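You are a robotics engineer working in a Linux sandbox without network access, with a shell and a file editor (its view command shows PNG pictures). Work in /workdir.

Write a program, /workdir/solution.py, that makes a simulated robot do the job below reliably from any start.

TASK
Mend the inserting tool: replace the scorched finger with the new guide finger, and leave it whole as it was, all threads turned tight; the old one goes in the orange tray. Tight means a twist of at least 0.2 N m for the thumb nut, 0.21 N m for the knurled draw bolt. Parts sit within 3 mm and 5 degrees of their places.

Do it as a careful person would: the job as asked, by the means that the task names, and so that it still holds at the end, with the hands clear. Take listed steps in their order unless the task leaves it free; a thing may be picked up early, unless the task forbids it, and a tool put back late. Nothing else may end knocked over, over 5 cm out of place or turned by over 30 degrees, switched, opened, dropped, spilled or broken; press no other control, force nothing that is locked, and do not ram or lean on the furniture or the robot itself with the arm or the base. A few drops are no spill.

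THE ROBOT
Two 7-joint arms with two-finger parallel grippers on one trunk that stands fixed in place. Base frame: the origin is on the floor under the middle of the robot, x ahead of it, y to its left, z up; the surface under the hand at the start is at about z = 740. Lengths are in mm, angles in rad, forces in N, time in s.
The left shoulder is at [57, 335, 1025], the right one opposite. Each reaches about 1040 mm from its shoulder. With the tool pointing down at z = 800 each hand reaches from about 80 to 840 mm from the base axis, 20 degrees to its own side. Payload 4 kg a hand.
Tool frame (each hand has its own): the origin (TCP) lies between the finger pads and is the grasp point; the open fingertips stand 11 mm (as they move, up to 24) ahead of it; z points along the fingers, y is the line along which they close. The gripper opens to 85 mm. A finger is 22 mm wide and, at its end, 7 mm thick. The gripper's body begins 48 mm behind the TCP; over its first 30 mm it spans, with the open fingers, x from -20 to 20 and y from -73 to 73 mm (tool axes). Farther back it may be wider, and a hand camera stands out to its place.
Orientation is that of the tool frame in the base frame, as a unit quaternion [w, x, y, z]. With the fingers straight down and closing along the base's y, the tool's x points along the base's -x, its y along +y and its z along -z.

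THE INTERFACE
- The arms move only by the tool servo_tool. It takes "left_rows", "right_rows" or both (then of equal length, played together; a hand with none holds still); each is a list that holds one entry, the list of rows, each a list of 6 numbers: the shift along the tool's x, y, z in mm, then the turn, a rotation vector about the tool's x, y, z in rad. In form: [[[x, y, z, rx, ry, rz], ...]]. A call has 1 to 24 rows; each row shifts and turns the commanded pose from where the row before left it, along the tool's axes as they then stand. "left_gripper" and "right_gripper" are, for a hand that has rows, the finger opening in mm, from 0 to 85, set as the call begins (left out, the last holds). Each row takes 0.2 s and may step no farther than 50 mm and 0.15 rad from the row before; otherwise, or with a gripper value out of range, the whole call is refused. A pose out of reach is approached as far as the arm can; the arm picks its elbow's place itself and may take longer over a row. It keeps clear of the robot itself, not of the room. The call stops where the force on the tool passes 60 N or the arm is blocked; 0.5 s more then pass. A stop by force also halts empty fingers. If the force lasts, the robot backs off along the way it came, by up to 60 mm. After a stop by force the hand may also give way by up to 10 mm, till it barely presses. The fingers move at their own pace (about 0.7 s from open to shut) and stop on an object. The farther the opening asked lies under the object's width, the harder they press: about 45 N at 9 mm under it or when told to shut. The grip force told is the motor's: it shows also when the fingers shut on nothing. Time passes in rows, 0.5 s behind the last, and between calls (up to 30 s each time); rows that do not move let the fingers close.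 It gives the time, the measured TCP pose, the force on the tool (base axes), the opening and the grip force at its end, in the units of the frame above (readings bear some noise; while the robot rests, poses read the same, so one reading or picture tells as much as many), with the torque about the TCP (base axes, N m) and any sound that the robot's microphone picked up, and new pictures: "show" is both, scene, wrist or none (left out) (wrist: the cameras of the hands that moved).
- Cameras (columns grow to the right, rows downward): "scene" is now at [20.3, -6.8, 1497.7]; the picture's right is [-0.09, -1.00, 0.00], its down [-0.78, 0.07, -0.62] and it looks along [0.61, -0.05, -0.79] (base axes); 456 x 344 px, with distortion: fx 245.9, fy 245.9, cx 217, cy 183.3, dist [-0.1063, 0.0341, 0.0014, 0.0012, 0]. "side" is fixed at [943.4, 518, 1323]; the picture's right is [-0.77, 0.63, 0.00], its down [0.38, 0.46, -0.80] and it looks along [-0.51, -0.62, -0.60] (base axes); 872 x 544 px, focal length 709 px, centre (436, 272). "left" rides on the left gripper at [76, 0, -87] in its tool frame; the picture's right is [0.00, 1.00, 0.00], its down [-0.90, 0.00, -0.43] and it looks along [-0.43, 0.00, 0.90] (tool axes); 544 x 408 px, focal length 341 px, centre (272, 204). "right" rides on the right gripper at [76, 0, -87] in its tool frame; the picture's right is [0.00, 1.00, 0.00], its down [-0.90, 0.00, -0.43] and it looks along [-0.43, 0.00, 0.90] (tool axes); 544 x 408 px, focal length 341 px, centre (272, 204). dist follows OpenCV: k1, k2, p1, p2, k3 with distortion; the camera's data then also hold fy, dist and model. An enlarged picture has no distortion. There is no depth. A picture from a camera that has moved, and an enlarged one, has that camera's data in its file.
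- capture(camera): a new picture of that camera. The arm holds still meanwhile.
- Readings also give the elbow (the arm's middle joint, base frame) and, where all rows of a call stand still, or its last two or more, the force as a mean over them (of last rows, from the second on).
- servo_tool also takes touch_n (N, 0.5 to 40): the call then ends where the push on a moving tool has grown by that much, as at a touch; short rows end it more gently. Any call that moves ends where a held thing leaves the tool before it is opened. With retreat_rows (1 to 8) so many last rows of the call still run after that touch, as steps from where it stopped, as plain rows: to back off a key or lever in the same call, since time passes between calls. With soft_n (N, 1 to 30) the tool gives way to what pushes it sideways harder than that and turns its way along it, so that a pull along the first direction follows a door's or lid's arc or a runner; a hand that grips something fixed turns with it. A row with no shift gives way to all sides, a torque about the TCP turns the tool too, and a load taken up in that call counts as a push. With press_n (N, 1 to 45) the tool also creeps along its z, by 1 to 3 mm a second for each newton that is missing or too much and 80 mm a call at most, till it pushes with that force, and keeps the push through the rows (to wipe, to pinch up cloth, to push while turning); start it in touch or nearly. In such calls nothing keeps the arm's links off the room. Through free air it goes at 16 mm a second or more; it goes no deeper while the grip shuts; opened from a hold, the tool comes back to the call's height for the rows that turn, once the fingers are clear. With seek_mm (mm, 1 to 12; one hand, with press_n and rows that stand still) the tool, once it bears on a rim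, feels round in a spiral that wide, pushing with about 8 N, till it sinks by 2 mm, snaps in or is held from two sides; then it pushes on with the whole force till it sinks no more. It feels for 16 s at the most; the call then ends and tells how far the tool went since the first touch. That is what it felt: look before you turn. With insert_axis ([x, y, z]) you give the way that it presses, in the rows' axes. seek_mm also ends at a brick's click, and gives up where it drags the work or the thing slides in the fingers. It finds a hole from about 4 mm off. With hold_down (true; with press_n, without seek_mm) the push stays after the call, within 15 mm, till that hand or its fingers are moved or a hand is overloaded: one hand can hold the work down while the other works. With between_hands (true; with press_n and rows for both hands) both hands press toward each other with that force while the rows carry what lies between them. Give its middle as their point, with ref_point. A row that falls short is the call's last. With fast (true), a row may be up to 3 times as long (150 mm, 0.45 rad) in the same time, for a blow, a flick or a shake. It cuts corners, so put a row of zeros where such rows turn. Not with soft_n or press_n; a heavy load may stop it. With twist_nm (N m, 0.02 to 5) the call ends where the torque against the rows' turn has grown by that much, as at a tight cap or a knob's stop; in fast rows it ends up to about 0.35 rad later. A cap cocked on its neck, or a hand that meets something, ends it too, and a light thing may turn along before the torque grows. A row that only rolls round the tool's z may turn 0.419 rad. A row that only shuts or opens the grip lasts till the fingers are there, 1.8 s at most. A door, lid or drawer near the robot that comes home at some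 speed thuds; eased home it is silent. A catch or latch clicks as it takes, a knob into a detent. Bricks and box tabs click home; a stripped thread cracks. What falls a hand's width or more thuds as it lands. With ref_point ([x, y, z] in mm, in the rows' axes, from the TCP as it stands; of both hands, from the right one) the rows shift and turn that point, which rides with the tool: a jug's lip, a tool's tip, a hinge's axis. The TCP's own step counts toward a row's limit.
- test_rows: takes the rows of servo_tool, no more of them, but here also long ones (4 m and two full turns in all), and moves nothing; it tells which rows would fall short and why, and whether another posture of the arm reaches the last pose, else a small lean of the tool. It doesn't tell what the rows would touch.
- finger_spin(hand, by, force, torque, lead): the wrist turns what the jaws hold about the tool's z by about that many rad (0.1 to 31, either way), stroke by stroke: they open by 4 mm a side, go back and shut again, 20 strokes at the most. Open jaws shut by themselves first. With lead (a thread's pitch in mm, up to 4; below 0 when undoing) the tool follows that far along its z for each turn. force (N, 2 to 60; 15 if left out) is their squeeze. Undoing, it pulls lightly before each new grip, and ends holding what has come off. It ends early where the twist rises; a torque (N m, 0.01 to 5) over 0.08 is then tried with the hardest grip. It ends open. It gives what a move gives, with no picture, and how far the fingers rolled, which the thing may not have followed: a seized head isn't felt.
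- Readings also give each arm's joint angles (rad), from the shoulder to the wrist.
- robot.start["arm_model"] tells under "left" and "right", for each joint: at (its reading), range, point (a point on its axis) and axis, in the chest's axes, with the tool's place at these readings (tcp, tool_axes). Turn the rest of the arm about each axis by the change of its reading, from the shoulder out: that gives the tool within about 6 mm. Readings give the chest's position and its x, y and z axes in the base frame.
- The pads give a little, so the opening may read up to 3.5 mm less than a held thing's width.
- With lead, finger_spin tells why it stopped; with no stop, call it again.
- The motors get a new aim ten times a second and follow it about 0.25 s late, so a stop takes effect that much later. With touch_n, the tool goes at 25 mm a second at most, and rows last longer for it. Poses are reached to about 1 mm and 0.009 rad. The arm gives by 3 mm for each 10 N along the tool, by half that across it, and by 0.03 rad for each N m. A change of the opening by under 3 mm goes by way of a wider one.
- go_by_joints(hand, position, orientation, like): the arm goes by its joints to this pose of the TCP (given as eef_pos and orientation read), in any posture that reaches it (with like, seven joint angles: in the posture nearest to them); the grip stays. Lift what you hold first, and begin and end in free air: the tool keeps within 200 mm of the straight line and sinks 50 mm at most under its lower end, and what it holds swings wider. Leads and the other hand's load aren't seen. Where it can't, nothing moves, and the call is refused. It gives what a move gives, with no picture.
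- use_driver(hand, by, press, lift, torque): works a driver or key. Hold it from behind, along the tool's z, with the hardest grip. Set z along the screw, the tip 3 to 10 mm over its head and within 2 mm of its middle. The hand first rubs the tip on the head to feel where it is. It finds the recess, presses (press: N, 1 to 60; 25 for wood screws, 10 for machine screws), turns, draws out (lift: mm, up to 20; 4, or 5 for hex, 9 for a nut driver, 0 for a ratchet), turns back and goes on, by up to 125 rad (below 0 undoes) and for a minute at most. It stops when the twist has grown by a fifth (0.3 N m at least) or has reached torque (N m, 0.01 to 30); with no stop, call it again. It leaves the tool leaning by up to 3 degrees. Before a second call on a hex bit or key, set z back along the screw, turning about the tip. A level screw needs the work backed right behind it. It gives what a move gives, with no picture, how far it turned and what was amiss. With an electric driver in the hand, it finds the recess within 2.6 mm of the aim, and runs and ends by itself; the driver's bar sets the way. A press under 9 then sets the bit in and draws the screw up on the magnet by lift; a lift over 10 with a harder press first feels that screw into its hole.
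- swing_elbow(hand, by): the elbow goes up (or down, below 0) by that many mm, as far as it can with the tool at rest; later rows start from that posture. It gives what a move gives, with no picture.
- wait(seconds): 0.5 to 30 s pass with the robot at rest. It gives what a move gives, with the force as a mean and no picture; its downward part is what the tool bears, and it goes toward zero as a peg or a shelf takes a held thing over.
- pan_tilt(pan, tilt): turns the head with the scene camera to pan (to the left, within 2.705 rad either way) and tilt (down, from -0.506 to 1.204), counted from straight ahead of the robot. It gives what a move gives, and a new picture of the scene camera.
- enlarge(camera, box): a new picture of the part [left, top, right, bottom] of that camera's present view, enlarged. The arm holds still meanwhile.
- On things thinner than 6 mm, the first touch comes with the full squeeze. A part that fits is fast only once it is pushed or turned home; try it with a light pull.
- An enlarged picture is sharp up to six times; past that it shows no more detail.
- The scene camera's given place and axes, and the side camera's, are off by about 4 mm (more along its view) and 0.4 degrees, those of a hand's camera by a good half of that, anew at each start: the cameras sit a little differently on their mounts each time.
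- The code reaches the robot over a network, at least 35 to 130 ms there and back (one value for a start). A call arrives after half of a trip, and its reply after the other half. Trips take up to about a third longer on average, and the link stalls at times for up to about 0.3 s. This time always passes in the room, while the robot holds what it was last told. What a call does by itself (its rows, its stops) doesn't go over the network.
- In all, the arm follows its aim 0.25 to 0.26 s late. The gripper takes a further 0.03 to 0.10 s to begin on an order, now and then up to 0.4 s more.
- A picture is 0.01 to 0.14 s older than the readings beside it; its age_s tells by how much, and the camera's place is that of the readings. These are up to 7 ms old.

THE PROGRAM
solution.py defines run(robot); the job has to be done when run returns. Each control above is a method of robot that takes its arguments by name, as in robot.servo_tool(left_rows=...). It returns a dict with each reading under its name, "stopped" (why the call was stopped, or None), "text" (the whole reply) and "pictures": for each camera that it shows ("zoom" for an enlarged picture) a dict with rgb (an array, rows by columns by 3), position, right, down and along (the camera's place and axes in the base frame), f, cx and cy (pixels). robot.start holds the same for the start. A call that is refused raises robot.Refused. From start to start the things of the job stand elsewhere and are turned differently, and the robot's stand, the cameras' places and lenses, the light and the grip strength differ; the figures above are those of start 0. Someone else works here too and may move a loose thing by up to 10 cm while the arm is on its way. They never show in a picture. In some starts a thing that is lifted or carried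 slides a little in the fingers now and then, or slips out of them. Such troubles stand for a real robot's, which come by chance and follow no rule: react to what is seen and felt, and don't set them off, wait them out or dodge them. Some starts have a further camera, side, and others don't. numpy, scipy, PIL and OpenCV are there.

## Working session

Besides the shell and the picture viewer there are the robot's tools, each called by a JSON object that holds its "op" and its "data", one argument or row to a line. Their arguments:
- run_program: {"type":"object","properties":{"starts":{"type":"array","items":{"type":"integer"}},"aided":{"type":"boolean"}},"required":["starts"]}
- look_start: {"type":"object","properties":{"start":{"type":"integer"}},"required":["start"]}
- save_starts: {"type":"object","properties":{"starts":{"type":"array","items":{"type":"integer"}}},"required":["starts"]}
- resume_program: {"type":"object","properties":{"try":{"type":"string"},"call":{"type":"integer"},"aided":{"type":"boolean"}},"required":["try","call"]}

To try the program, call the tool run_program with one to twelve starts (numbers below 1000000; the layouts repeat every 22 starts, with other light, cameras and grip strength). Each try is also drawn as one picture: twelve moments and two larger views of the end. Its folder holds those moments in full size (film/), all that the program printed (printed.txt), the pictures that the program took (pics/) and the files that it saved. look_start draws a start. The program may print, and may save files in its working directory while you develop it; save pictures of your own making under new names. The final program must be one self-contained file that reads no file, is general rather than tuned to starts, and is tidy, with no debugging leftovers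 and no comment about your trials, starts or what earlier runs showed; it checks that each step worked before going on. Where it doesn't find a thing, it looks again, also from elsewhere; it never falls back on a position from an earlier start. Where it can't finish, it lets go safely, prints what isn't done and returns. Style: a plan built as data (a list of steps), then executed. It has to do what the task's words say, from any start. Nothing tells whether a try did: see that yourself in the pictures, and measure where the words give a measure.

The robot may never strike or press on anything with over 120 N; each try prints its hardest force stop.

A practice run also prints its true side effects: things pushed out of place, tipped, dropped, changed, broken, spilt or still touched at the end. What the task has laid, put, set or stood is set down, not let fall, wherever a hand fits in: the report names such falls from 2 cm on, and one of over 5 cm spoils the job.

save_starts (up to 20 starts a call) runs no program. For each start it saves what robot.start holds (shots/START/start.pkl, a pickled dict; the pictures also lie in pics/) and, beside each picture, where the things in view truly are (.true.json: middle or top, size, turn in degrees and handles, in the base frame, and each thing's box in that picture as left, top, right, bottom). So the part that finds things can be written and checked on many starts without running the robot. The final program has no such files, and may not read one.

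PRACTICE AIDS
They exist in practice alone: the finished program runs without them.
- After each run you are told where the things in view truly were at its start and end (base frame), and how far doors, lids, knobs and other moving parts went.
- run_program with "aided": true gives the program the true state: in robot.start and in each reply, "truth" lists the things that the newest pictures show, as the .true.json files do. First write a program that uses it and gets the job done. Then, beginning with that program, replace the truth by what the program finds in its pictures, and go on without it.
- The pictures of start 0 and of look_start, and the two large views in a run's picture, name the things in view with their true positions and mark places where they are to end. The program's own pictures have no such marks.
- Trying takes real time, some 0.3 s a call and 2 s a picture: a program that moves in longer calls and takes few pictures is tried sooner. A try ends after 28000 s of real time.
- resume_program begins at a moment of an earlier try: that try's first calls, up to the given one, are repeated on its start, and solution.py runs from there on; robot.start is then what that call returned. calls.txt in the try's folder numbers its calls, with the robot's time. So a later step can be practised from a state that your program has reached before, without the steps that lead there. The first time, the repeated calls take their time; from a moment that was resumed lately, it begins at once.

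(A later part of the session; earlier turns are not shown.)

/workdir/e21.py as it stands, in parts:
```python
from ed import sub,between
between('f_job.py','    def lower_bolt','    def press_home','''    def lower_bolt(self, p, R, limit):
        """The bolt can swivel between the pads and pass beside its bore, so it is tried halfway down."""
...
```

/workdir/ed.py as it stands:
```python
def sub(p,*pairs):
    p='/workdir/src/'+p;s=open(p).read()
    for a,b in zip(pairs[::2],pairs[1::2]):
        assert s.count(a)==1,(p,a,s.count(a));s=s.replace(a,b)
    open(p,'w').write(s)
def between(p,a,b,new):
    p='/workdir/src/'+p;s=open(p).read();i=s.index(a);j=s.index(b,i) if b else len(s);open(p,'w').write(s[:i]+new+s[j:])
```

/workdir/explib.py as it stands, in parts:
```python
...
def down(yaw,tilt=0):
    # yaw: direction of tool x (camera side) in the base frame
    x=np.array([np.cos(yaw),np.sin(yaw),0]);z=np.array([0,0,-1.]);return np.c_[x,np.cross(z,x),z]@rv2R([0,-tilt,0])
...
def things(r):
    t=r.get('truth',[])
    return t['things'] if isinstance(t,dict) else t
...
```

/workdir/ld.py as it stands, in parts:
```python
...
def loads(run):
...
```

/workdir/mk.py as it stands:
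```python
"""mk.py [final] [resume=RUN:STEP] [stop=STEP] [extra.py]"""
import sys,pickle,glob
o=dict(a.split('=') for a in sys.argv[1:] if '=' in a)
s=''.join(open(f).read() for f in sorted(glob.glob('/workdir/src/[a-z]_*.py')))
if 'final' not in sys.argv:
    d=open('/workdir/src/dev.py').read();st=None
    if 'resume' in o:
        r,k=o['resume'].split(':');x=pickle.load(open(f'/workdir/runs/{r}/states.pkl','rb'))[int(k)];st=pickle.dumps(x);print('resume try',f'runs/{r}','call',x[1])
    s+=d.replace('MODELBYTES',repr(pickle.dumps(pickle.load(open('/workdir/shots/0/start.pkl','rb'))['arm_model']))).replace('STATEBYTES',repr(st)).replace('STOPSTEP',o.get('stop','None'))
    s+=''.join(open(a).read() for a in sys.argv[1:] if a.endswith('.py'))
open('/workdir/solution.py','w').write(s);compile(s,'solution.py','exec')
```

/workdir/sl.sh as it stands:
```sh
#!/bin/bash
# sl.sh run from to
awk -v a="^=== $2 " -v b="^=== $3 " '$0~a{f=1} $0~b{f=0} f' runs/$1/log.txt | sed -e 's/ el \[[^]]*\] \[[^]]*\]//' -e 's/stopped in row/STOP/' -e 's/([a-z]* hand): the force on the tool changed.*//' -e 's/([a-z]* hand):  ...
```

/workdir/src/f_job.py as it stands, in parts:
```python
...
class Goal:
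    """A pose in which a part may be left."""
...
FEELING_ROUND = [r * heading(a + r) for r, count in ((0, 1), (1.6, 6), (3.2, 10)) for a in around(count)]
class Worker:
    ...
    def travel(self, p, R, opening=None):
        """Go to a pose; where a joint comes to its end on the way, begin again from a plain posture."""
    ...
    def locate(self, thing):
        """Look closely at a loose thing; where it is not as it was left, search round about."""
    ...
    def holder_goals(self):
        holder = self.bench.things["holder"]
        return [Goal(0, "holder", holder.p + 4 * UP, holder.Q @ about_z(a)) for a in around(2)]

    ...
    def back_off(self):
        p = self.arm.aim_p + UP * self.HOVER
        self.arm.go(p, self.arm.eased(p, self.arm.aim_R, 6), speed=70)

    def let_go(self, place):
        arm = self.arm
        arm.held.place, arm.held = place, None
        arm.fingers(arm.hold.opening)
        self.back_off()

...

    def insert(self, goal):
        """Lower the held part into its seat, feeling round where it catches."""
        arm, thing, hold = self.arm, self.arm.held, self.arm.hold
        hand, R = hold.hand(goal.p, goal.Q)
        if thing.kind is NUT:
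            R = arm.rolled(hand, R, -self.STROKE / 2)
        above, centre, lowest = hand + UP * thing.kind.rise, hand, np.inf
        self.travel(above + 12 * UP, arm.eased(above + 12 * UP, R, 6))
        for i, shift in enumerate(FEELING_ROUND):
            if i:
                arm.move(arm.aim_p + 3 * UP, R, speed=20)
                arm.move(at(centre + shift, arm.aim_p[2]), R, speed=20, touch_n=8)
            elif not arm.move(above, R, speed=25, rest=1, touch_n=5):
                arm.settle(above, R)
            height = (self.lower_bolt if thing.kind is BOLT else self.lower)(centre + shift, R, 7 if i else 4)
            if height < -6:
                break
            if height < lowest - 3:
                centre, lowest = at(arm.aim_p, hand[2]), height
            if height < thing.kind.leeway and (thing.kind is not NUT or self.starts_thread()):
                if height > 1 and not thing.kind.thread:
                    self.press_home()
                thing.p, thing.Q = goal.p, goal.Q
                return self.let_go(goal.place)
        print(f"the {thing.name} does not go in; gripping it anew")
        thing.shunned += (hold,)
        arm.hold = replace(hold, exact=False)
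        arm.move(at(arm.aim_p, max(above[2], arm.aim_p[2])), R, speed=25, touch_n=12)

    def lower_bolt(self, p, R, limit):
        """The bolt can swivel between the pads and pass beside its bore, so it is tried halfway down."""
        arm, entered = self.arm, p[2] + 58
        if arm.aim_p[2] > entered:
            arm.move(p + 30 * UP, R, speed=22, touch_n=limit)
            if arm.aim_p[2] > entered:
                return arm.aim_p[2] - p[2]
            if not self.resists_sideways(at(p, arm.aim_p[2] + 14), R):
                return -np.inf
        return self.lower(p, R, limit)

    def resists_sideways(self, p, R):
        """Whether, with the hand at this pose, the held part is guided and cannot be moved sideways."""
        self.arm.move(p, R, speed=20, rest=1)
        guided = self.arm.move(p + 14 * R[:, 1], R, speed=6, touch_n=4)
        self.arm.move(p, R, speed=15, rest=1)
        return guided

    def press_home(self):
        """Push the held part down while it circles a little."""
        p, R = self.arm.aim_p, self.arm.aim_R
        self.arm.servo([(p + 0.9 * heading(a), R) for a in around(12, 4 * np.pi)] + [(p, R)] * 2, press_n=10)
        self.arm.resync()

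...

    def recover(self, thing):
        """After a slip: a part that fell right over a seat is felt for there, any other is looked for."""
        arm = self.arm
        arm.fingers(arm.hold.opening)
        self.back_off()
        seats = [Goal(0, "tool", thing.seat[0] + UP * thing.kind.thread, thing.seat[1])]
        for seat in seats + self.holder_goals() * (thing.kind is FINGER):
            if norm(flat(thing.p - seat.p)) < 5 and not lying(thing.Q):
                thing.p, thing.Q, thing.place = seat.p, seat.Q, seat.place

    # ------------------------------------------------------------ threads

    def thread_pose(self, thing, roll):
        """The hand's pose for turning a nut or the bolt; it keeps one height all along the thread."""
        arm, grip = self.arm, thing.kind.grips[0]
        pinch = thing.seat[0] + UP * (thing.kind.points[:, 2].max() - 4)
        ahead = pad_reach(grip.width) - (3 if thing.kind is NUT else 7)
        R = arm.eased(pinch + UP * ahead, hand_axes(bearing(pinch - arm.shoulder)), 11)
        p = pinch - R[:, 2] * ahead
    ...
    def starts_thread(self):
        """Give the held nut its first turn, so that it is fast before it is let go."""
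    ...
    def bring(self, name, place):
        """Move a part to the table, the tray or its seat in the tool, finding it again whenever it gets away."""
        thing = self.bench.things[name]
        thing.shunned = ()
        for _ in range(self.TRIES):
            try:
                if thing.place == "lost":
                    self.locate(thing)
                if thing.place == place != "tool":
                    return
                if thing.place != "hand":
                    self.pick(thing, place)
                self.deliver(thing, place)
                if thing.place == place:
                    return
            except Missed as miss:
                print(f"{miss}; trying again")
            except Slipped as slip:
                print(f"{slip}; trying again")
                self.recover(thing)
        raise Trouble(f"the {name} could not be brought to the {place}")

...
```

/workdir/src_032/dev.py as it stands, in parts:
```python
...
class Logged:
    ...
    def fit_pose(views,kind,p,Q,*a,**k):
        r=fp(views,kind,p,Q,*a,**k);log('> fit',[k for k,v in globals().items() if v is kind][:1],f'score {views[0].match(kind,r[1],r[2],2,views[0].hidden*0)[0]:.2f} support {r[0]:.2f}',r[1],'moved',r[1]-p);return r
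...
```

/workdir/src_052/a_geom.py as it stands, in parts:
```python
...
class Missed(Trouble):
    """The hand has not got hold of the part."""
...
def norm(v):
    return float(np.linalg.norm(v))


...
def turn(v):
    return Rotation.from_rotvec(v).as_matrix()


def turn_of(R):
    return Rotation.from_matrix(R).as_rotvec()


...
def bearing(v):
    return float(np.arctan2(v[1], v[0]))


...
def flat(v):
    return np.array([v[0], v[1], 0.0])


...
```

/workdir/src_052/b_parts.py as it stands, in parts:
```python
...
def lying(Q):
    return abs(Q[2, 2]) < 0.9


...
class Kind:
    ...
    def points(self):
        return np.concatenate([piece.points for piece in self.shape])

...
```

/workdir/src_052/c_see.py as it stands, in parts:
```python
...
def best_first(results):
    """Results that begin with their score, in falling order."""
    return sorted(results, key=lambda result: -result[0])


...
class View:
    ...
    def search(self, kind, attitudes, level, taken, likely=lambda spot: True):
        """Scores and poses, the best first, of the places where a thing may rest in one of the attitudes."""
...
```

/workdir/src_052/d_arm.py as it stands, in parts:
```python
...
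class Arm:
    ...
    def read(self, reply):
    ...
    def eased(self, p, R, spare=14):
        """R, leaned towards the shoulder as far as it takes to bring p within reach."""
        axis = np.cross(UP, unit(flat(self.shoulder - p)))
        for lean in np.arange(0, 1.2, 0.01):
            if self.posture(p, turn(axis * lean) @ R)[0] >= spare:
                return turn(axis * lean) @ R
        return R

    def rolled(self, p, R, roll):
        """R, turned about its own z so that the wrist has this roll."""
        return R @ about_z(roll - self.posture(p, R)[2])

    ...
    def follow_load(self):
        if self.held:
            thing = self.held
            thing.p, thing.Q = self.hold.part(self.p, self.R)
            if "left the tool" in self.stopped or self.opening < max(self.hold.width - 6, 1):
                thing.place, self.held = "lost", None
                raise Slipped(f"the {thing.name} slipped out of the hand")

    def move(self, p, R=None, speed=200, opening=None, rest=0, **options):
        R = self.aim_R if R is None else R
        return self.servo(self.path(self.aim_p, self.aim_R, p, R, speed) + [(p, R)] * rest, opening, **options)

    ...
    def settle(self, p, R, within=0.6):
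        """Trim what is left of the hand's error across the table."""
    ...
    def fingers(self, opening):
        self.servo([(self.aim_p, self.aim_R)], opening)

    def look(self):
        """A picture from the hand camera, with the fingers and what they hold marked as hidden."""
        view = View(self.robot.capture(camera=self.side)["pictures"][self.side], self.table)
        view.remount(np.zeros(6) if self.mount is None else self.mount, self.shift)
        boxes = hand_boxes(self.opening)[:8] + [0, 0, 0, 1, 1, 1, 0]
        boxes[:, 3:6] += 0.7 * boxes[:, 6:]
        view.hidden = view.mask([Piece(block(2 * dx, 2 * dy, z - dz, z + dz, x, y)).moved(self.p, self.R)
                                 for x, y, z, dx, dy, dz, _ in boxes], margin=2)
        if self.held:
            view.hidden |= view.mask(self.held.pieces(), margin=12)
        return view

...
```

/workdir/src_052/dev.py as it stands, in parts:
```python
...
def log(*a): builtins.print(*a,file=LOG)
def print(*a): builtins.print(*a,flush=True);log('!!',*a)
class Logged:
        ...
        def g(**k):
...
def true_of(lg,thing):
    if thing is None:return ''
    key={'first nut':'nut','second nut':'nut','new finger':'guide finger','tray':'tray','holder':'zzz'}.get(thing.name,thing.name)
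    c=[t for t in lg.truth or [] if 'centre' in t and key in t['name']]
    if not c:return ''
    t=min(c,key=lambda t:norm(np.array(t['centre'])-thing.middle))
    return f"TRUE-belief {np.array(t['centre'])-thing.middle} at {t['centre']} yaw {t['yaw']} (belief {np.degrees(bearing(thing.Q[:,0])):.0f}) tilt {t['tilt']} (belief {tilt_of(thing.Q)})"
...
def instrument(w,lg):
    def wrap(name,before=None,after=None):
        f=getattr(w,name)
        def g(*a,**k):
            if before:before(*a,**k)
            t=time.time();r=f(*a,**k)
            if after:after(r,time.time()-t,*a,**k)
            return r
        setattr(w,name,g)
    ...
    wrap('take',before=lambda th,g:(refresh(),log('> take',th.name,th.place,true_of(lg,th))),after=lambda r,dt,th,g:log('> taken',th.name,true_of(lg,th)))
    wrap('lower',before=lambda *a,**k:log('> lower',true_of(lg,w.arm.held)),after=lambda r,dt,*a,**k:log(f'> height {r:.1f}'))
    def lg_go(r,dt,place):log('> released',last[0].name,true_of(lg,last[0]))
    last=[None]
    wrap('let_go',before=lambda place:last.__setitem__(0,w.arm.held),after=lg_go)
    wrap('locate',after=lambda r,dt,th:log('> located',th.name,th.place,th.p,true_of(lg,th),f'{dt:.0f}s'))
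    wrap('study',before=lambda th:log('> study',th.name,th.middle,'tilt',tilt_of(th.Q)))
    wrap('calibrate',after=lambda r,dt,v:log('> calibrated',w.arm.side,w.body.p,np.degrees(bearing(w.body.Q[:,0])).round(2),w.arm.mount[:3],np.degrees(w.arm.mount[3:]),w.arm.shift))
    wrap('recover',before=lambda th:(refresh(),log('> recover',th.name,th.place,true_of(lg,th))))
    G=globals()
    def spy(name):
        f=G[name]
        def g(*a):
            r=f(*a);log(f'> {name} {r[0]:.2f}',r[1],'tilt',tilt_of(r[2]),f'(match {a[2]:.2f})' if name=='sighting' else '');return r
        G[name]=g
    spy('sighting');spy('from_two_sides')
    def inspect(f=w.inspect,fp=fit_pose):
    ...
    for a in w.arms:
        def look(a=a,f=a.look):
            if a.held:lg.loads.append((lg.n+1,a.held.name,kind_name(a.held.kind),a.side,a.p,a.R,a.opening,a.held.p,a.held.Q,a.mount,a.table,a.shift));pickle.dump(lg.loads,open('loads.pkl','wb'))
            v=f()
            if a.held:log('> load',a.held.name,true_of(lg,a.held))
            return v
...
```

{"op": "resume_program", "data": {
  "try": "runs/052_start108",
  "call": 520
}}

```text
start 108: the program ran to its end; ended at 1093 s after 1 calls; force stops 1, the hardest at 60 N; side effects: none; picture: runs/056_start108/film.png
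truly, at the start (base frame, mm): guide finger middle [705.0, 120.0, 797.0], turned 90.0 degrees; guide finger middle [765.0, -110.0, 783.0], turned -90.0 degrees; clamp ring middle [705.0, 100.0, 784.0], turned -90.0 degrees; bronze stripper middle [705.0, 100.0, 814.0], turned -90.0 degrees; guide cap middle [705.0, 100.0, 839.0], turned -90.0 degrees; thumb nut middle [705.0, 162.0, 798.0], turned -90.0 degrees; thumb nut middle [705.0, 38.0, 799.0], turned -90.0 degrees; knurled draw bolt middle [705.0, 100.0, 818.0], turned -90.0 degrees; scorched finger middle [688.0, 110.0, 797.0], turned 150.0 degrees; orange tray top [770.0, -207.0, 747.0], turned 82.0 degrees; orange tray middle [770.0, -208.0, 758.0], turned 82.0 degrees
truly, at the end (base frame, mm): guide finger middle [705.0, 80.0, 797.0], turned -90.0 degrees; guide finger middle [722.0, 90.0, 797.0], turned -30.0 degrees; guide finger middle [722.0, 110.0, 797.0], turned 30.0 degrees; guide finger middle [705.0, 120.0, 797.0], turned 87.0 degrees; guide finger middle [687.0, 110.0, 797.0], turned -30.0 degrees; guide finger middle [687.0, 90.0, 797.0], turned -150.0 degrees; clamp ring middle [704.0, 100.0, 784.0], turned -90.0 degrees; bronze stripper middle [705.0, 100.0, 814.0], turned -91.0 degrees; guide cap middle [705.0, 100.0, 840.0], turned -91.0 degrees; thumb nut middle [705.0, 162.0, 798.0], turned 140.0 degrees; thumb nut middle [705.0, 38.0, 798.0], turned 62.0 degrees; knurled draw bolt middle [705.0, 100.0, 822.0], turned 72.0 degrees; scorched finger middle [774.0, -211.0, 751.0], turned -155.0 degrees; orange tray top [770.0, -207.0, 747.0], turned 82.0 degrees; inserting tool leaflet middle [982.0, 76.0, 873.0], turned -94.0 degrees; orange tray middle [770.0, -208.0, 758.0], turned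 82.0 degrees
['left_eef_pos: [704.3, 112.7, 911.9]', 'left_force: [0.2, 0.3, -0.1]', 'left_grasp_force: 0.0', 'right_eef_pos: [257.5, -562.4, 1101.2]', 'right_force: [0.3, 1.0, 0.0]', 'right_grasp_force: 0.0', 'stops so far: 1, the hardest at 60 N']
['left_eef_pos: [704.4, 112.6, 911.6]', 'left_force: [-0.7, -0.6, 0.0]', 'left_grasp_force: 0.0', 'right_eef_pos: [257.5, -562.4, 1101.2]', 'right_force: [0.7, 0.1, 0.3]', 'right_grasp_force: 0.1', 'stops so far: 1, the hardest at 60 N']
```

{"op": "resume_program", "data": {
  "try": "runs/052_start108",
  "call": 506
}}

```text
start 108: the program ran to its end; ended at 1069 s after 1 calls; force stops 0; side effects: it bolt is still touched; picture: runs/057_start108/film.png
truly, at the start (base frame, mm): guide finger middle [705.0, 120.0, 797.0], turned 90.0 degrees; guide finger middle [765.0, -110.0, 783.0], turned -90.0 degrees; clamp ring middle [705.0, 100.0, 784.0], turned -90.0 degrees; bronze stripper middle [705.0, 100.0, 814.0], turned -90.0 degrees; guide cap middle [705.0, 100.0, 839.0], turned -90.0 degrees; thumb nut middle [705.0, 162.0, 798.0], turned -90.0 degrees; thumb nut middle [705.0, 38.0, 799.0], turned -90.0 degrees; knurled draw bolt middle [705.0, 100.0, 818.0], turned -90.0 degrees; scorched finger middle [688.0, 110.0, 797.0], turned 150.0 degrees; orange tray top [770.0, -207.0, 747.0], turned 82.0 degrees; orange tray middle [770.0, -208.0, 758.0], turned 82.0 degrees
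truly, at the end (base frame, mm): guide finger middle [705.0, 79.0, 797.0], turned -90.0 degrees; guide finger middle [723.0, 90.0, 797.0], turned -30.0 degrees; guide finger middle [722.0, 110.0, 797.0], turned 30.0 degrees; guide finger middle [705.0, 120.0, 797.0], turned 87.0 degrees; guide finger middle [687.0, 110.0, 797.0], turned -30.0 degrees; guide finger middle [687.0, 90.0, 797.0], turned -150.0 degrees; clamp ring middle [704.0, 100.0, 784.0], turned -90.0 degrees; bronze stripper middle [705.0, 100.0, 814.0], turned -89.0 degrees; guide cap middle [705.0, 100.0, 839.0], turned -91.0 degrees; thumb nut middle [705.0, 162.0, 798.0], turned 140.0 degrees; thumb nut middle [705.0, 38.0, 798.0], turned 62.0 degrees; knurled draw bolt middle [588.0, 226.0, 765.0], turned 172.0 degrees; scorched finger middle [774.0, -211.0, 751.0], turned -155.0 degrees; orange tray top [770.0, -207.0, 747.0], turned 82.0 degrees; inserting tool leaflet middle [982.0, 76.0, 873.0], turned -94.0 degrees
['left_eef_pos: [615.9, 268.5, 783.5]', 'left_force: [0.2, 0.3, -0.4]', 'left_grasp_force: 40.7', 'right_eef_pos: [257.5, -562.4, 1101.2]', 'right_force: [0.3, 1.0, 0.0]', 'right_grasp_force: 0.0']
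['left_eef_pos: [615.8, 268.7, 783.0]', 'left_force: [-0.7, -0.6, -0.3]', 'left_grasp_force: 41.0', 'right_eef_pos: [257.5, -562.4, 1101.2]', 'right_force: [0.7, 0.1, 0.3]', 'right_grasp_force: 0.1']
```

```bash
cd /workdir && cat > solution.py <<'E'
def run(robot):
    print([l for l in robot.start["text"].split("\n") if "stop" in l or l.startswith("left")])
E
./sl.sh 053_start108 23 24 190 | tail -n 22
```

```text
  #496 [1061.2] l rows=20 gripp=42.0: [612.9 268.9 801.1] lean [-14.1 -22.6] y59 F [ 0.2  0.8 -0.9] T 0.0 op 41.8 0 j7 -0.6
  #497 [1063.2] l rows=7 touch=5: [611.5 270.1 764.7] lean [-14.1 -22.7] y59 F [ 0.  -0.1 -0.8] T 0.01 op 41.8 0 j7 -0.5
  #498 [1064.2] l rows=2: [611.3 268.8 766.6] lean [-14.  -22.5] y59 F [ 0.3 -0.1 -0.3] T 0.0 op 41.8 0 j7 -0.5
  #499 [1065.2] l rows=2: [613.6 268.7 766.3] lean [-14.1 -22.7] y59 F [-0.1 -1.1 -0.1] T -0.01 op 41.8 0 j7 -0.5
  #500 [1066.4] l rows=1 gripp=0.0: [613.8 268.6 767.8] lean [-13.8 -22.7] y59 F [0.1 0.1 1.2] T 0.03 op 27.5 41 j7 -0.5
  #501 [1067.8] l rows=4 touch=8: [612.8 268.8 784.2] lean [-13.7 -22.6] y59 F [ 0.6  0.4 -0.5] T -0.03 op 27.5 41 j7 -0.5
> taken draw bolt TRUE-belief [-0.8 -1.   1. ] at [586.0, 225.0, 765.0] yaw 160.0 (belief -122) tilt 83 (belief 82)
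> choose draw bolt hand->tool left exact True gripyaw 180 tilt 55 off [ 13.4   0.1 100.3] to [704.  100.6 773.4] yaw 90 tilt 0 posture [104.5   1.3  -1. ] [89.4  1.2  1.9] 0.0s gaps 19.2 3.1
  #502 [1073.1] l rows=22: [702.9 114.4 971.2] lean [  0.1 -46.9] y-90 F [-1.1  1.  -0.3] T 0.0 op 27.5 41 j7 1.8
  #503 [1074.5] l rows=4 touch=5: [702.7 113.5 960.2] lean [  0.1 -46.8] y-89 F [-0.3 -0.3  0.2] T 0.0 op 27.5 41 j7 1.9
  #504 [1075.5] l rows=2: [704.1 114.4 961.4] lean [ -0.  -46.9] y-91 F [ 0.4  0.1 -0.8] T 0.0 op 27.5 41 j7 1.9
  #505 [1078.9] l rows=14 touch=4: [705.3 113.3 904.7] lean [ -0.2 -47. ] y-90 F [-1.1 -1.8 -0.1] T -0.01 op 27.5 41 j7 1.9
  #506 [1080.5] l rows=5: [705.1 113.8 916. ] lean [ -0.1 -47. ] y-90 F [-0.3 -1.9 -1.8] T 0.0 op 27.5 41 j7 1.9
  #507 [1082.2] l rows=12 touch=4: [702.9 113.9 916.8] lean [  0.5 -47. ] y-91 F [ 0.7 -1.   0. ] T -0.01 op 27.5 41 j7 2.0 STOP 5 
  #508 [1083.2] l rows=2: [703.3 113.4 916.9] lean [  0.1 -46.9] y-90 F [ 1.4 -2.6 -0.6] T 0.03 op 27.5 41 j7 1.9
> lower TRUE-belief [ 0.6  1.1 -0.6] at [704.0, 101.0, 864.0] yaw 58.0 (belief 90) tilt 0 (belief 0)
  #509 [1085.6] l rows=9 touch=4: [703.6 113.5 881.3] lean [  0.2 -47.1] y-90 F [ 1.9 -3.   0.4] T 0.06 op 27.5 41 j7 2.0
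  #510 [1087.1] l rows=7 touch=4: [704.7 112.1 874.9] lean [  1.1 -47.3] y-89 F [ 1.4 -1.5 -1.4] T 0.03 op 27.5 41 j7 2.0 STOP 5 
> height 1.6
  #511 [1088.1] l rows=1 gripp=42.0: [704.5 112.4 875.7] lean [  1.1 -47.3] y-89 F [ 0.3 -0.5 -0.3] T 0.0 op 42.5 0 j7 2.0
  #512 [1089.3] l rows=3: [702.9 113.7 909.1] lean [  1.  -47.2] y-89 F [-0.2  0.6  0.1] T -0.01 op 42.5 0 j7 2.0
> released draw bolt TRUE-belief [ 1.  -0.6  0.6] at [705.0, 100.0, 822.0] yaw 60.0 (belief 90) tilt 0 (belief 0)
```

{"op": "resume_program", "data": {
  "try": "runs/052_start108",
  "call": 514
}}

```text
start 108: the program ran to its end; ended at 1085 s after 0 calls; force stops 0; side effects: it bolt is still touched; picture: runs/058_start108/film.png
truly, at the start (base frame, mm): guide finger middle [705.0, 120.0, 797.0], turned 90.0 degrees; guide finger middle [765.0, -110.0, 783.0], turned -90.0 degrees; clamp ring middle [705.0, 100.0, 784.0], turned -90.0 degrees; bronze stripper middle [705.0, 100.0, 814.0], turned -90.0 degrees; guide cap middle [705.0, 100.0, 839.0], turned -90.0 degrees; thumb nut middle [705.0, 162.0, 798.0], turned -90.0 degrees; thumb nut middle [705.0, 38.0, 799.0], turned -90.0 degrees; knurled draw bolt middle [705.0, 100.0, 818.0], turned -90.0 degrees; scorched finger middle [688.0, 110.0, 797.0], turned 150.0 degrees; orange tray top [770.0, -207.0, 747.0], turned 82.0 degrees; orange tray middle [770.0, -208.0, 758.0], turned 82.0 degrees
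truly, at the end (base frame, mm): guide finger middle [705.0, 120.0, 797.0], turned 87.0 degrees; guide finger middle [687.0, 110.0, 797.0], turned -30.0 degrees; clamp ring middle [704.0, 100.0, 784.0], turned -90.0 degrees; bronze stripper middle [704.0, 100.0, 814.0], turned -89.0 degrees; guide cap middle [705.0, 100.0, 839.0], turned -90.0 degrees; thumb nut middle [705.0, 162.0, 798.0], turned 140.0 degrees; thumb nut middle [705.0, 38.0, 798.0], turned 62.0 degrees; knurled draw bolt middle [704.0, 101.0, 835.0], turned 75.0 degrees; scorched finger middle [774.0, -211.0, 751.0], turned -155.0 degrees; orange tray top [770.0, -207.0, 747.0], turned 82.0 degrees; inserting tool leaflet middle [982.0, 76.0, 873.0], turned -94.0 degrees; orange tray middle [770.0, -208.0, 758.0], turned 82.0 degrees
['left_eef_pos: [703.5, 112.7, 887.8]', 'left_orientation: [-0.324, -0.626, 0.628, -0.329]', 'left_force: [3.0, -2.0, -0.6]', 'left_wrist_torque: [-0.13, -0.25, 0.0]', 'left_opening: 27.4', 'left_grasp_force: 40.7', 'left_joint angles: [-0.138, 1.093, -0.192, 1.014, -0.848, 1.241, 1.993]', 'left_elbow: [427.5, 387.4, 1220.1]', "left joints allow a turn about the tool's z of: [1.92, -5.061]", "stopped in row 9 (left hand): the force on the tool changed by as much as was asked; the commanded pose now lies on the row's line, as far along as the tool got"]
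```

{"op": "resume_program", "data": {
  "try": "runs/052_start108",
  "call": 518
}}

```text
start 108: the program ran to its end; ended at 1089 s after 0 calls; force stops 1, the hardest at 60 N; side effects: it bolt is still touched; picture: runs/059_start108/film.png
truly, at the start (base frame, mm): guide finger middle [705.0, 120.0, 797.0], turned 90.0 degrees; guide finger middle [765.0, -110.0, 783.0], turned -90.0 degrees; clamp ring middle [705.0, 100.0, 784.0], turned -90.0 degrees; bronze stripper middle [705.0, 100.0, 814.0], turned -90.0 degrees; guide cap middle [705.0, 100.0, 839.0], turned -90.0 degrees; thumb nut middle [705.0, 162.0, 798.0], turned -90.0 degrees; thumb nut middle [705.0, 38.0, 799.0], turned -90.0 degrees; knurled draw bolt middle [705.0, 100.0, 818.0], turned -90.0 degrees; scorched finger middle [688.0, 110.0, 797.0], turned 150.0 degrees; orange tray top [770.0, -207.0, 747.0], turned 82.0 degrees; orange tray middle [770.0, -208.0, 758.0], turned 82.0 degrees
truly, at the end (base frame, mm): guide finger middle [705.0, 120.0, 797.0], turned 87.0 degrees; guide finger middle [687.0, 110.0, 797.0], turned -30.0 degrees; clamp ring middle [704.0, 100.0, 784.0], turned -90.0 degrees; bronze stripper middle [705.0, 100.0, 814.0], turned -90.0 degrees; guide cap middle [705.0, 100.0, 840.0], turned -91.0 degrees; thumb nut middle [705.0, 162.0, 798.0], turned 140.0 degrees; thumb nut middle [705.0, 38.0, 798.0], turned 62.0 degrees; knurled draw bolt middle [705.0, 100.0, 822.0], turned 73.0 degrees; scorched finger middle [774.0, -211.0, 751.0], turned -155.0 degrees; orange tray top [770.0, -207.0, 747.0], turned 82.0 degrees; inserting tool leaflet middle [982.0, 76.0, 873.0], turned -94.0 degrees; orange tray middle [770.0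, -208.0, 758.0], turned 82.0 degrees
['left_eef_pos: [705.1, 112.6, 873.7]', 'left_orientation: [-0.325, -0.625, 0.628, -0.331]', 'left_force: [-0.8, -0.1, -7.2]', 'left_wrist_torque: [0.13, -0.29, -0.03]', 'left_opening: 27.4', 'left_grasp_force: 40.7', 'left_joint angles: [-0.141, 1.115, -0.199, 1.012, -0.848, 1.225, 2.011]', 'left_elbow: [431.5, 388.4, 1211.1]', "left joints allow a turn about the tool's z of: [1.92, -5.061]", 'stops so far: 1, the hardest at 60 N', 'stopped in row 5 (left hand): the force on the tool passed its limit at 60 N (the readings are from after the stop); the commanded pose is now the measured one']
```

```bash
cd /workdir && python3 - <<'E'
import glob,re
H=[]
for f in sorted(glob.glob('runs/03[56]_*/log.txt')+glob.glob('runs/0[45]*/log.txt')):
    t=open(f).read()
    for m in re.finditer(r'> height (\S+)\n(?:  #.*\n)*> released draw bolt .* at \[[^]]*, (\S+)\] ',t):
        if float(m[2])>800:H.append(float(m[1]))
print(sorted(H))
E
```

```text
[-1.7, -1.5, -1.1, -0.8, -0.5, -0.3, 0.1, 0.4, 0.4, 0.6, 0.6, 0.7, 0.8, 1.3, 1.4, 1.4, 1.6, 1.9, 2.0, 2.1, 2.1, 2.2, 2.2, 2.3, 2.9]
```

```bash
cd /workdir && python3 - <<'E'
from ed import *
sub('d_arm.py','''    def look(self):
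        """A picture from the hand camera, with the fingers and what they hold marked as hidden."""''','''    def look(self, at_load=False):
        """A picture from the hand camera, with the fingers and, unless it is looked at, their load as hidden."""''',
'''        if self.held:
            view.hidden |=''','''        if self.held and not at_load:
            view.hidden |=''')
between('f_job.py','    def insert(self, goal):','    def resists_sideways','''    def insert(self, goal):
        """Put the held part into its seat or, where it will not go in, lift it clear again."""
        arm, thing = self.arm, self.arm.held
        seated = self.feel_in(goal)
        if seated or arm.move(arm.aim_p + UP * max(goal.p[2] + thing.kind.rise - thing.p[2], 0), speed=25, touch_n=12):
            thing.p, thing.Q = goal.p, goal.Q
            self.let_go(goal.place)
            if not seated:
                raise Missed(f"the {thing.name} is stuck short of its seat")

    def feel_in(self, goal):
        """Lower the held part over its seat, feeling round where it catches. Returns whether it has gone in."""
        arm, thing, hold = self.arm, self.arm.held, self.arm.hold
        hand, R = hold.hand(goal.p, goal.Q)
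        if thing.kind is NUT:
            R = arm.rolled(hand, R, -self.STROKE / 2)
        above, centre, lowest = hand + UP * thing.kind.rise, hand, np.inf
        self.travel(above + 12 * UP, arm.eased(above + 12 * UP, R, 6))
        if not arm.move(above, R, speed=25, rest=1, touch_n=5):
            arm.settle(above, R)
        for i, shift in enumerate(FEELING_ROUND):
            if thing.kind is RING and self.has_slid():      # askew, it would jam on the studs
                print(f"the {thing.name} has slid in the hand; setting it straight")
                arm.move(*arm.hold.hand(thing.p + 9 * UP, goal.Q), speed=10, touch_n=20)
                return False
            if i:
                arm.move(arm.aim_p + 3 * UP, R, speed=20)
                arm.move(at(centre + shift, arm.aim_p[2]), R, speed=20, touch_n=8)
            height = (self.lower_bolt if thing.kind is BOLT else self.lower)(centre + shift, R, 7 if i else 4)
            if height < -6:
                break
            if height < lowest - 3:
                centre, lowest = at(arm.aim_p, hand[2]), height
            if height < thing.kind.leeway and (thing.kind is not NUT or self.starts_thread()):
                if height > 1 and not thing.kind.thread:
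                    self.press_home()
                return True
        print(f"the {thing.name} does not go in; gripping it anew")
        thing.shunned += (hold,)
        arm.hold = replace(hold, exact=False)
        return False

    def has_slid(self):
        """Look at the held part; if it has moved between the fingers, note how it sits now."""
        arm, thing = self.arm, self.arm.held
        view, kind = arm.look(at_load=True), thing.kind
        starts = [(thing.p - sunk * UP, turn(tilt * arm.R[:, 1] + spin * UP) @ thing.Q)
                  for sunk in (0, 4) for tilt in (0, -0.12, 0.12) for spin in (0, -0.07, 0.07)]
        support, p, Q = best_first(fit_pose([view], kind, *start, (3, 3, 3), (0.06,) * 3) for start in starts)[0]
        if support < 0.3 or max(map(norm, kind.points @ (Q - thing.Q).T + p - thing.p)) < 3:
            return False
        thing.p, thing.Q = p, Q
        arm.hold = replace(arm.hold, offset=Q.T @ (arm.p - p), axes=Q.T @ arm.R)
        return True

    def lower_bolt(self, p, R, limit):
        """Slide the bolt down its bore to just over the thread. Returns how far over p the hand stopped.

        The bolt can swivel between the pads and pass beside the bore, so it is tried halfway down."""
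        arm, entered = self.arm, p[2] + 58
        if arm.aim_p[2] > entered:
            arm.move(p + 30 * UP, R, speed=22, touch_n=limit)
            if arm.aim_p[2] > entered:
                return arm.aim_p[2] - p[2]
            if not self.resists_sideways(at(p, arm.aim_p[2] + 14), R):
                return -np.inf
        arm.move(p + 5 * UP, R, speed=15, touch_n=limit)
        return arm.aim_p[2] - p[2]

''')
between('f_job.py','    def recover(self, thing):','    # ------------------------------------------------------------ threads','''    def seats(self, thing):
        """The seats that a part can drop into."""
        p, Q = thing.seat
        return [Goal(0, "tool", p + UP * thing.kind.thread, Q)] + self.holder_goals()[:thing.kind is FINGER]

    def recover(self, thing):
        """After a slip: a part that fell right over a seat is felt for there, any other is looked for."""
        self.arm.fingers(self.arm.hold.opening)
        self.back_off()
        for seat in self.seats(thing):
            if norm(flat(thing.p - seat.p)) < 10 and not lying(thing.Q):
                thing.p, thing.Q, thing.place = seat.p, seat.Q, seat.place

    def find_again(self, thing, seats):
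        """Look for a lost part; one that is nowhere to be seen is felt for in the next of the seats."""
        try:
            self.locate(thing)
        except Trouble:
            if not seats:
                raise
            seat = seats.pop(0)
            thing.p, thing.Q, thing.place = seat.p, seat.Q, seat.place

''')
sub('f_job.py','''        thing.shunned = ()
        for _ in range(self.TRIES):
            try:
                if thing.place == "lost":
                    self.locate(thing)
''','''        thing.shunned, seats = (), self.seats(thing)
        for _ in range(self.TRIES):
            try:
                if thing.place == "lost":
                    self.find_again(thing, seats)
''')
sub('dev.py','def look(a=a,f=a.look):','def look(a=a,f=a.look,**k):','v=f()','v=f(**k)',
"    wrap('recover',","    wrap('has_slid',after=lambda r,dt:log('> has_slid',r,true_of(lg,w.arm.held),f'{dt:.1f}s'))\n    wrap('lower_bolt',after=lambda r,dt,*a:log(f'> height {r:.1f}',true_of(lg,w.arm.held)))\n    wrap('recover',")
E
cat > t15.py <<'E'
import sys,re,glob
from ld import *
np.set_printoptions(precision=1,suppress=True,linewidth=200)
runs=sorted(d[5:-10] for a in sys.argv[1:] for d in glob.glob(f'runs/{a}*/loads.pkl'))
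out=[]
for r in runs:
    try:LL=list(loads(r))
    except Exception as e:continue
    for L in LL:
        if 'ring' not in L['name']:continue
        k=L['kind'];t=time.time()
        starts=[(L['p']-sunk*UP,turn(tilt*L['R'][:,1]+spin*UP)@L['Q']) for sunk in (0,4) for tilt in (0,-.12,.12) for spin in (0,-.07,.07)]
        s,p,Q=best_first(fit_pose([L['v']],k,*st,(3,3,3),(.06,)*3) for st in starts)[0]
        mv=max(map(norm,k.points@(Q-L['Q']).T+p-L['p']))
        m=re.search(r'\[([^]]*)\].*yaw (\S+) \(belief (\S+)\) tilt (\d+)',L['truth'])
        out.append(round(mv,1))
        if mv>2.6:print(r[:3],r[9:],L['n'],f'{s:.2f} mv {mv:.1f}','fit',p-L['p'],np.degrees(turn_of(Q@L['Q'].T)),'| true',m and (m[1],float(round((float(m[2])-np.degrees(bearing(L['Q'][:,0]))+90)%180-90,1)),m[4]),'z',round(L['p'][2]),f'{time.time()-t:.1f}s')
print(sorted(out))
E
python3 t15.py 033 034 035 036 053
```

```text
033 59 219 0.64 mv 7.3 fit [-0.6  0.3 -4.8] [ 0.8  0.2 -3.6] | true ('-0.   0.1 -2.4', -2.9, '1') z 773 0.2s
034 69 246 0.45 mv 2.8 fit [ 1.  -0.8 -1.3] [-0.7 -0.6  0.1] | true (' 0.6 -1.3  1.6', 0.4, '0') z 770 0.2s
035 73 221 0.65 mv 2.6 fit [-2.2 -1.2 -0.2] [-0.3  0.4  0.3] | true ('-0.8 -0.8  1. ', 0.1, '0') z 775 0.2s
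035 73 291 0.63 mv 2.8 fit [-0.9 -2.2 -0.3] [ 0.3 -0.1 -0.3] | true ('-0.4 -2.1  0.7', -0.3, '0') z 867 0.3s
035 73 295 0.42 mv 4.1 fit [-0.8 -1.7 -0.9] [ 1.9 -0.1 -0.3] | true ('-0.3 -2.   0.7', 0.2, '1') z 795 0.2s
035 74 296 0.59 mv 3.2 fit [ 0.1  2.2 -0.5] [ 1.4  0.1 -0.5] | true ('-0.5  2.3  2.1', 0.4, '0') z 863 0.2s
035 76 232 0.53 mv 2.9 fit [-0.3  2.  -1.4] [ 0.5  0.  -0. ] | true ('0.3 0.3 0.5', -0.0, '0') z 774 0.2s
035 76 291 0.51 mv 2.7 fit [ 0.1  1.3 -1. ] [-0.6  0.8  0. ] | true ('0.6 0.9 1.4', 0.2, '0') z 865 0.2s
036 87 209 0.53 mv 6.1 fit [ 0.   1.3 -2. ] [ 0.7  0.4 -4.2] | true ('-0.3  1.3  0.3', -4.6, '0') z 774 0.2s
053 104 222 0.57 mv 4.7 fit [-0.6  0.9 -2.5] [ 0.7 -0.2  2.8] | true ('-0.6 -1.1  0.1', 2.2, '0') z 775 0.2s
[0.8, 1.0, 1.1, 1.1, 1.1, 1.1, 1.1, 1.2, 1.3, 1.3, 1.3, 1.4, 1.4, 1.4, 1.5, 1.5, 1.5, 1.5, 1.5, 1.5, 1.5, 1.6, 1.6, 1.6, 1.6, 1.7, 1.7, 1.9, 1.9, 1.9, 2.1, 2.1, 2.1, 2.1, 2.2, 2.3, 2.3, 2.4, 2.6, 2.7, 2.8, 2.8, 2.9, 3.2, 4.1, 4.7, 6.1, 7.3]
```

```bash
cd /workdir && cat > sj.py <<'E'


def scenario(w,lg,wrap):
    """begin with the ring jammed in the hand"""
    th=w.bench.things['clamp ring'];a=w.arm
    grip=min((g for g in RING.grips if g.exact),key=lambda g:norm(g.hand(*th.seat)[1]-a.R))
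    a.held,a.hold,th.place=th,replace(grip,offset=np.array([-0.7,0,22.5])),'hand';a.follow_load()
    def feel_in(goal,f=w.feel_in):
        w.feel_in=f
        log('slid',w.has_slid())
        a.move(*a.hold.hand(th.p+9*UP,goal.Q),speed=10,touch_n=20)
        return False
    w.feel_in=feel_in
E
python3 mk.py resume=053_start115:15 stop=17 sj.py
```

```text
resume try runs/053_start115 call 262
```

{"op": "resume_program", "data": {
  "try": "runs/053_start115",
  "call": 284,
  "aided": true
}}

```text
start 115: the program ran to its end; ended at 740 s after 71 calls; force stops 0; side effects: none; picture: runs/060_start115/film.png
truly, at the start (base frame, mm): guide finger middle [696.0, 53.0, 797.0], turned -135.0 degrees; guide finger middle [716.0, 48.0, 797.0], turned -75.0 degrees; guide finger middle [730.0, 62.0, 797.0], turned -15.0 degrees; guide finger middle [725.0, 81.0, 797.0], turned 45.0 degrees; guide finger middle [605.0, -124.0, 783.0], turned -135.0 degrees; guide finger middle [691.0, 72.0, 797.0], turned 165.0 degrees; clamp ring middle [711.0, 67.0, 784.0], turned -135.0 degrees; bronze stripper middle [711.0, 67.0, 814.0], turned -135.0 degrees; guide cap middle [711.0, 67.0, 839.0], turned -135.0 degrees; thumb nut middle [755.0, 111.0, 798.0], turned -135.0 degrees; thumb nut middle [667.0, 23.0, 799.0], turned -135.0 degrees; knurled draw bolt middle [711.0, 67.0, 818.0], turned -135.0 degrees; scorched finger middle [705.0, 86.0, 797.0], turned 105.0 degrees; orange tray top [435.0, -110.0, 744.0], turned -135.0 degrees; orange tray middle [435.0, -110.0, 755.0], turned -135.0 degrees; inserting tool leaflet middle [870.0, -103.0, 873.0], turned -145.0 degrees
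truly, at the end (base frame, mm): guide finger middle [697.0, 53.0, 797.0], turned -134.0 degrees; guide finger middle [716.0, 48.0, 797.0], turned -76.0 degrees; guide finger middle [730.0, 62.0, 797.0], turned -15.0 degrees; guide finger middle [724.0, 81.0, 797.0], turned 45.0 degrees; clamp ring middle [711.0, 67.0, 784.0], turned -135.0 degrees; bronze stripper middle [534.0, 16.0, 776.0], turned -135.0 degrees; guide cap middle [714.0, 256.0, 750.0], turned -135.0 degrees; thumb nut middle [755.0, 111.0, 803.0], turned -115.0 degrees; thumb nut middle [573.0, 75.0, 748.0], turned -13.0 degrees; knurled draw bolt middle [574.0, 154.0, 749.0], turned 136.0 degrees; scorched finger middle [432.0, -111.0, 747.0], turned 113.0 degrees; orange tray top [435.0, -110.0, 744.0], turned -135.0 degrees; inserting tool leaflet middle [870.0, -103.0, 873.0], turned -145.0 degrees; orange tray middle [435.0, -110.0, 755.0], turned -135.0 degrees
the clamp ring is stuck short of its seat; trying again
the clamp ring has slid in the hand; setting it straight
the second nut is not as it was left; looking for it
done 739.6 333 {'draw bolt': 28, 'first nut': 41, 'second nut': 41}
```

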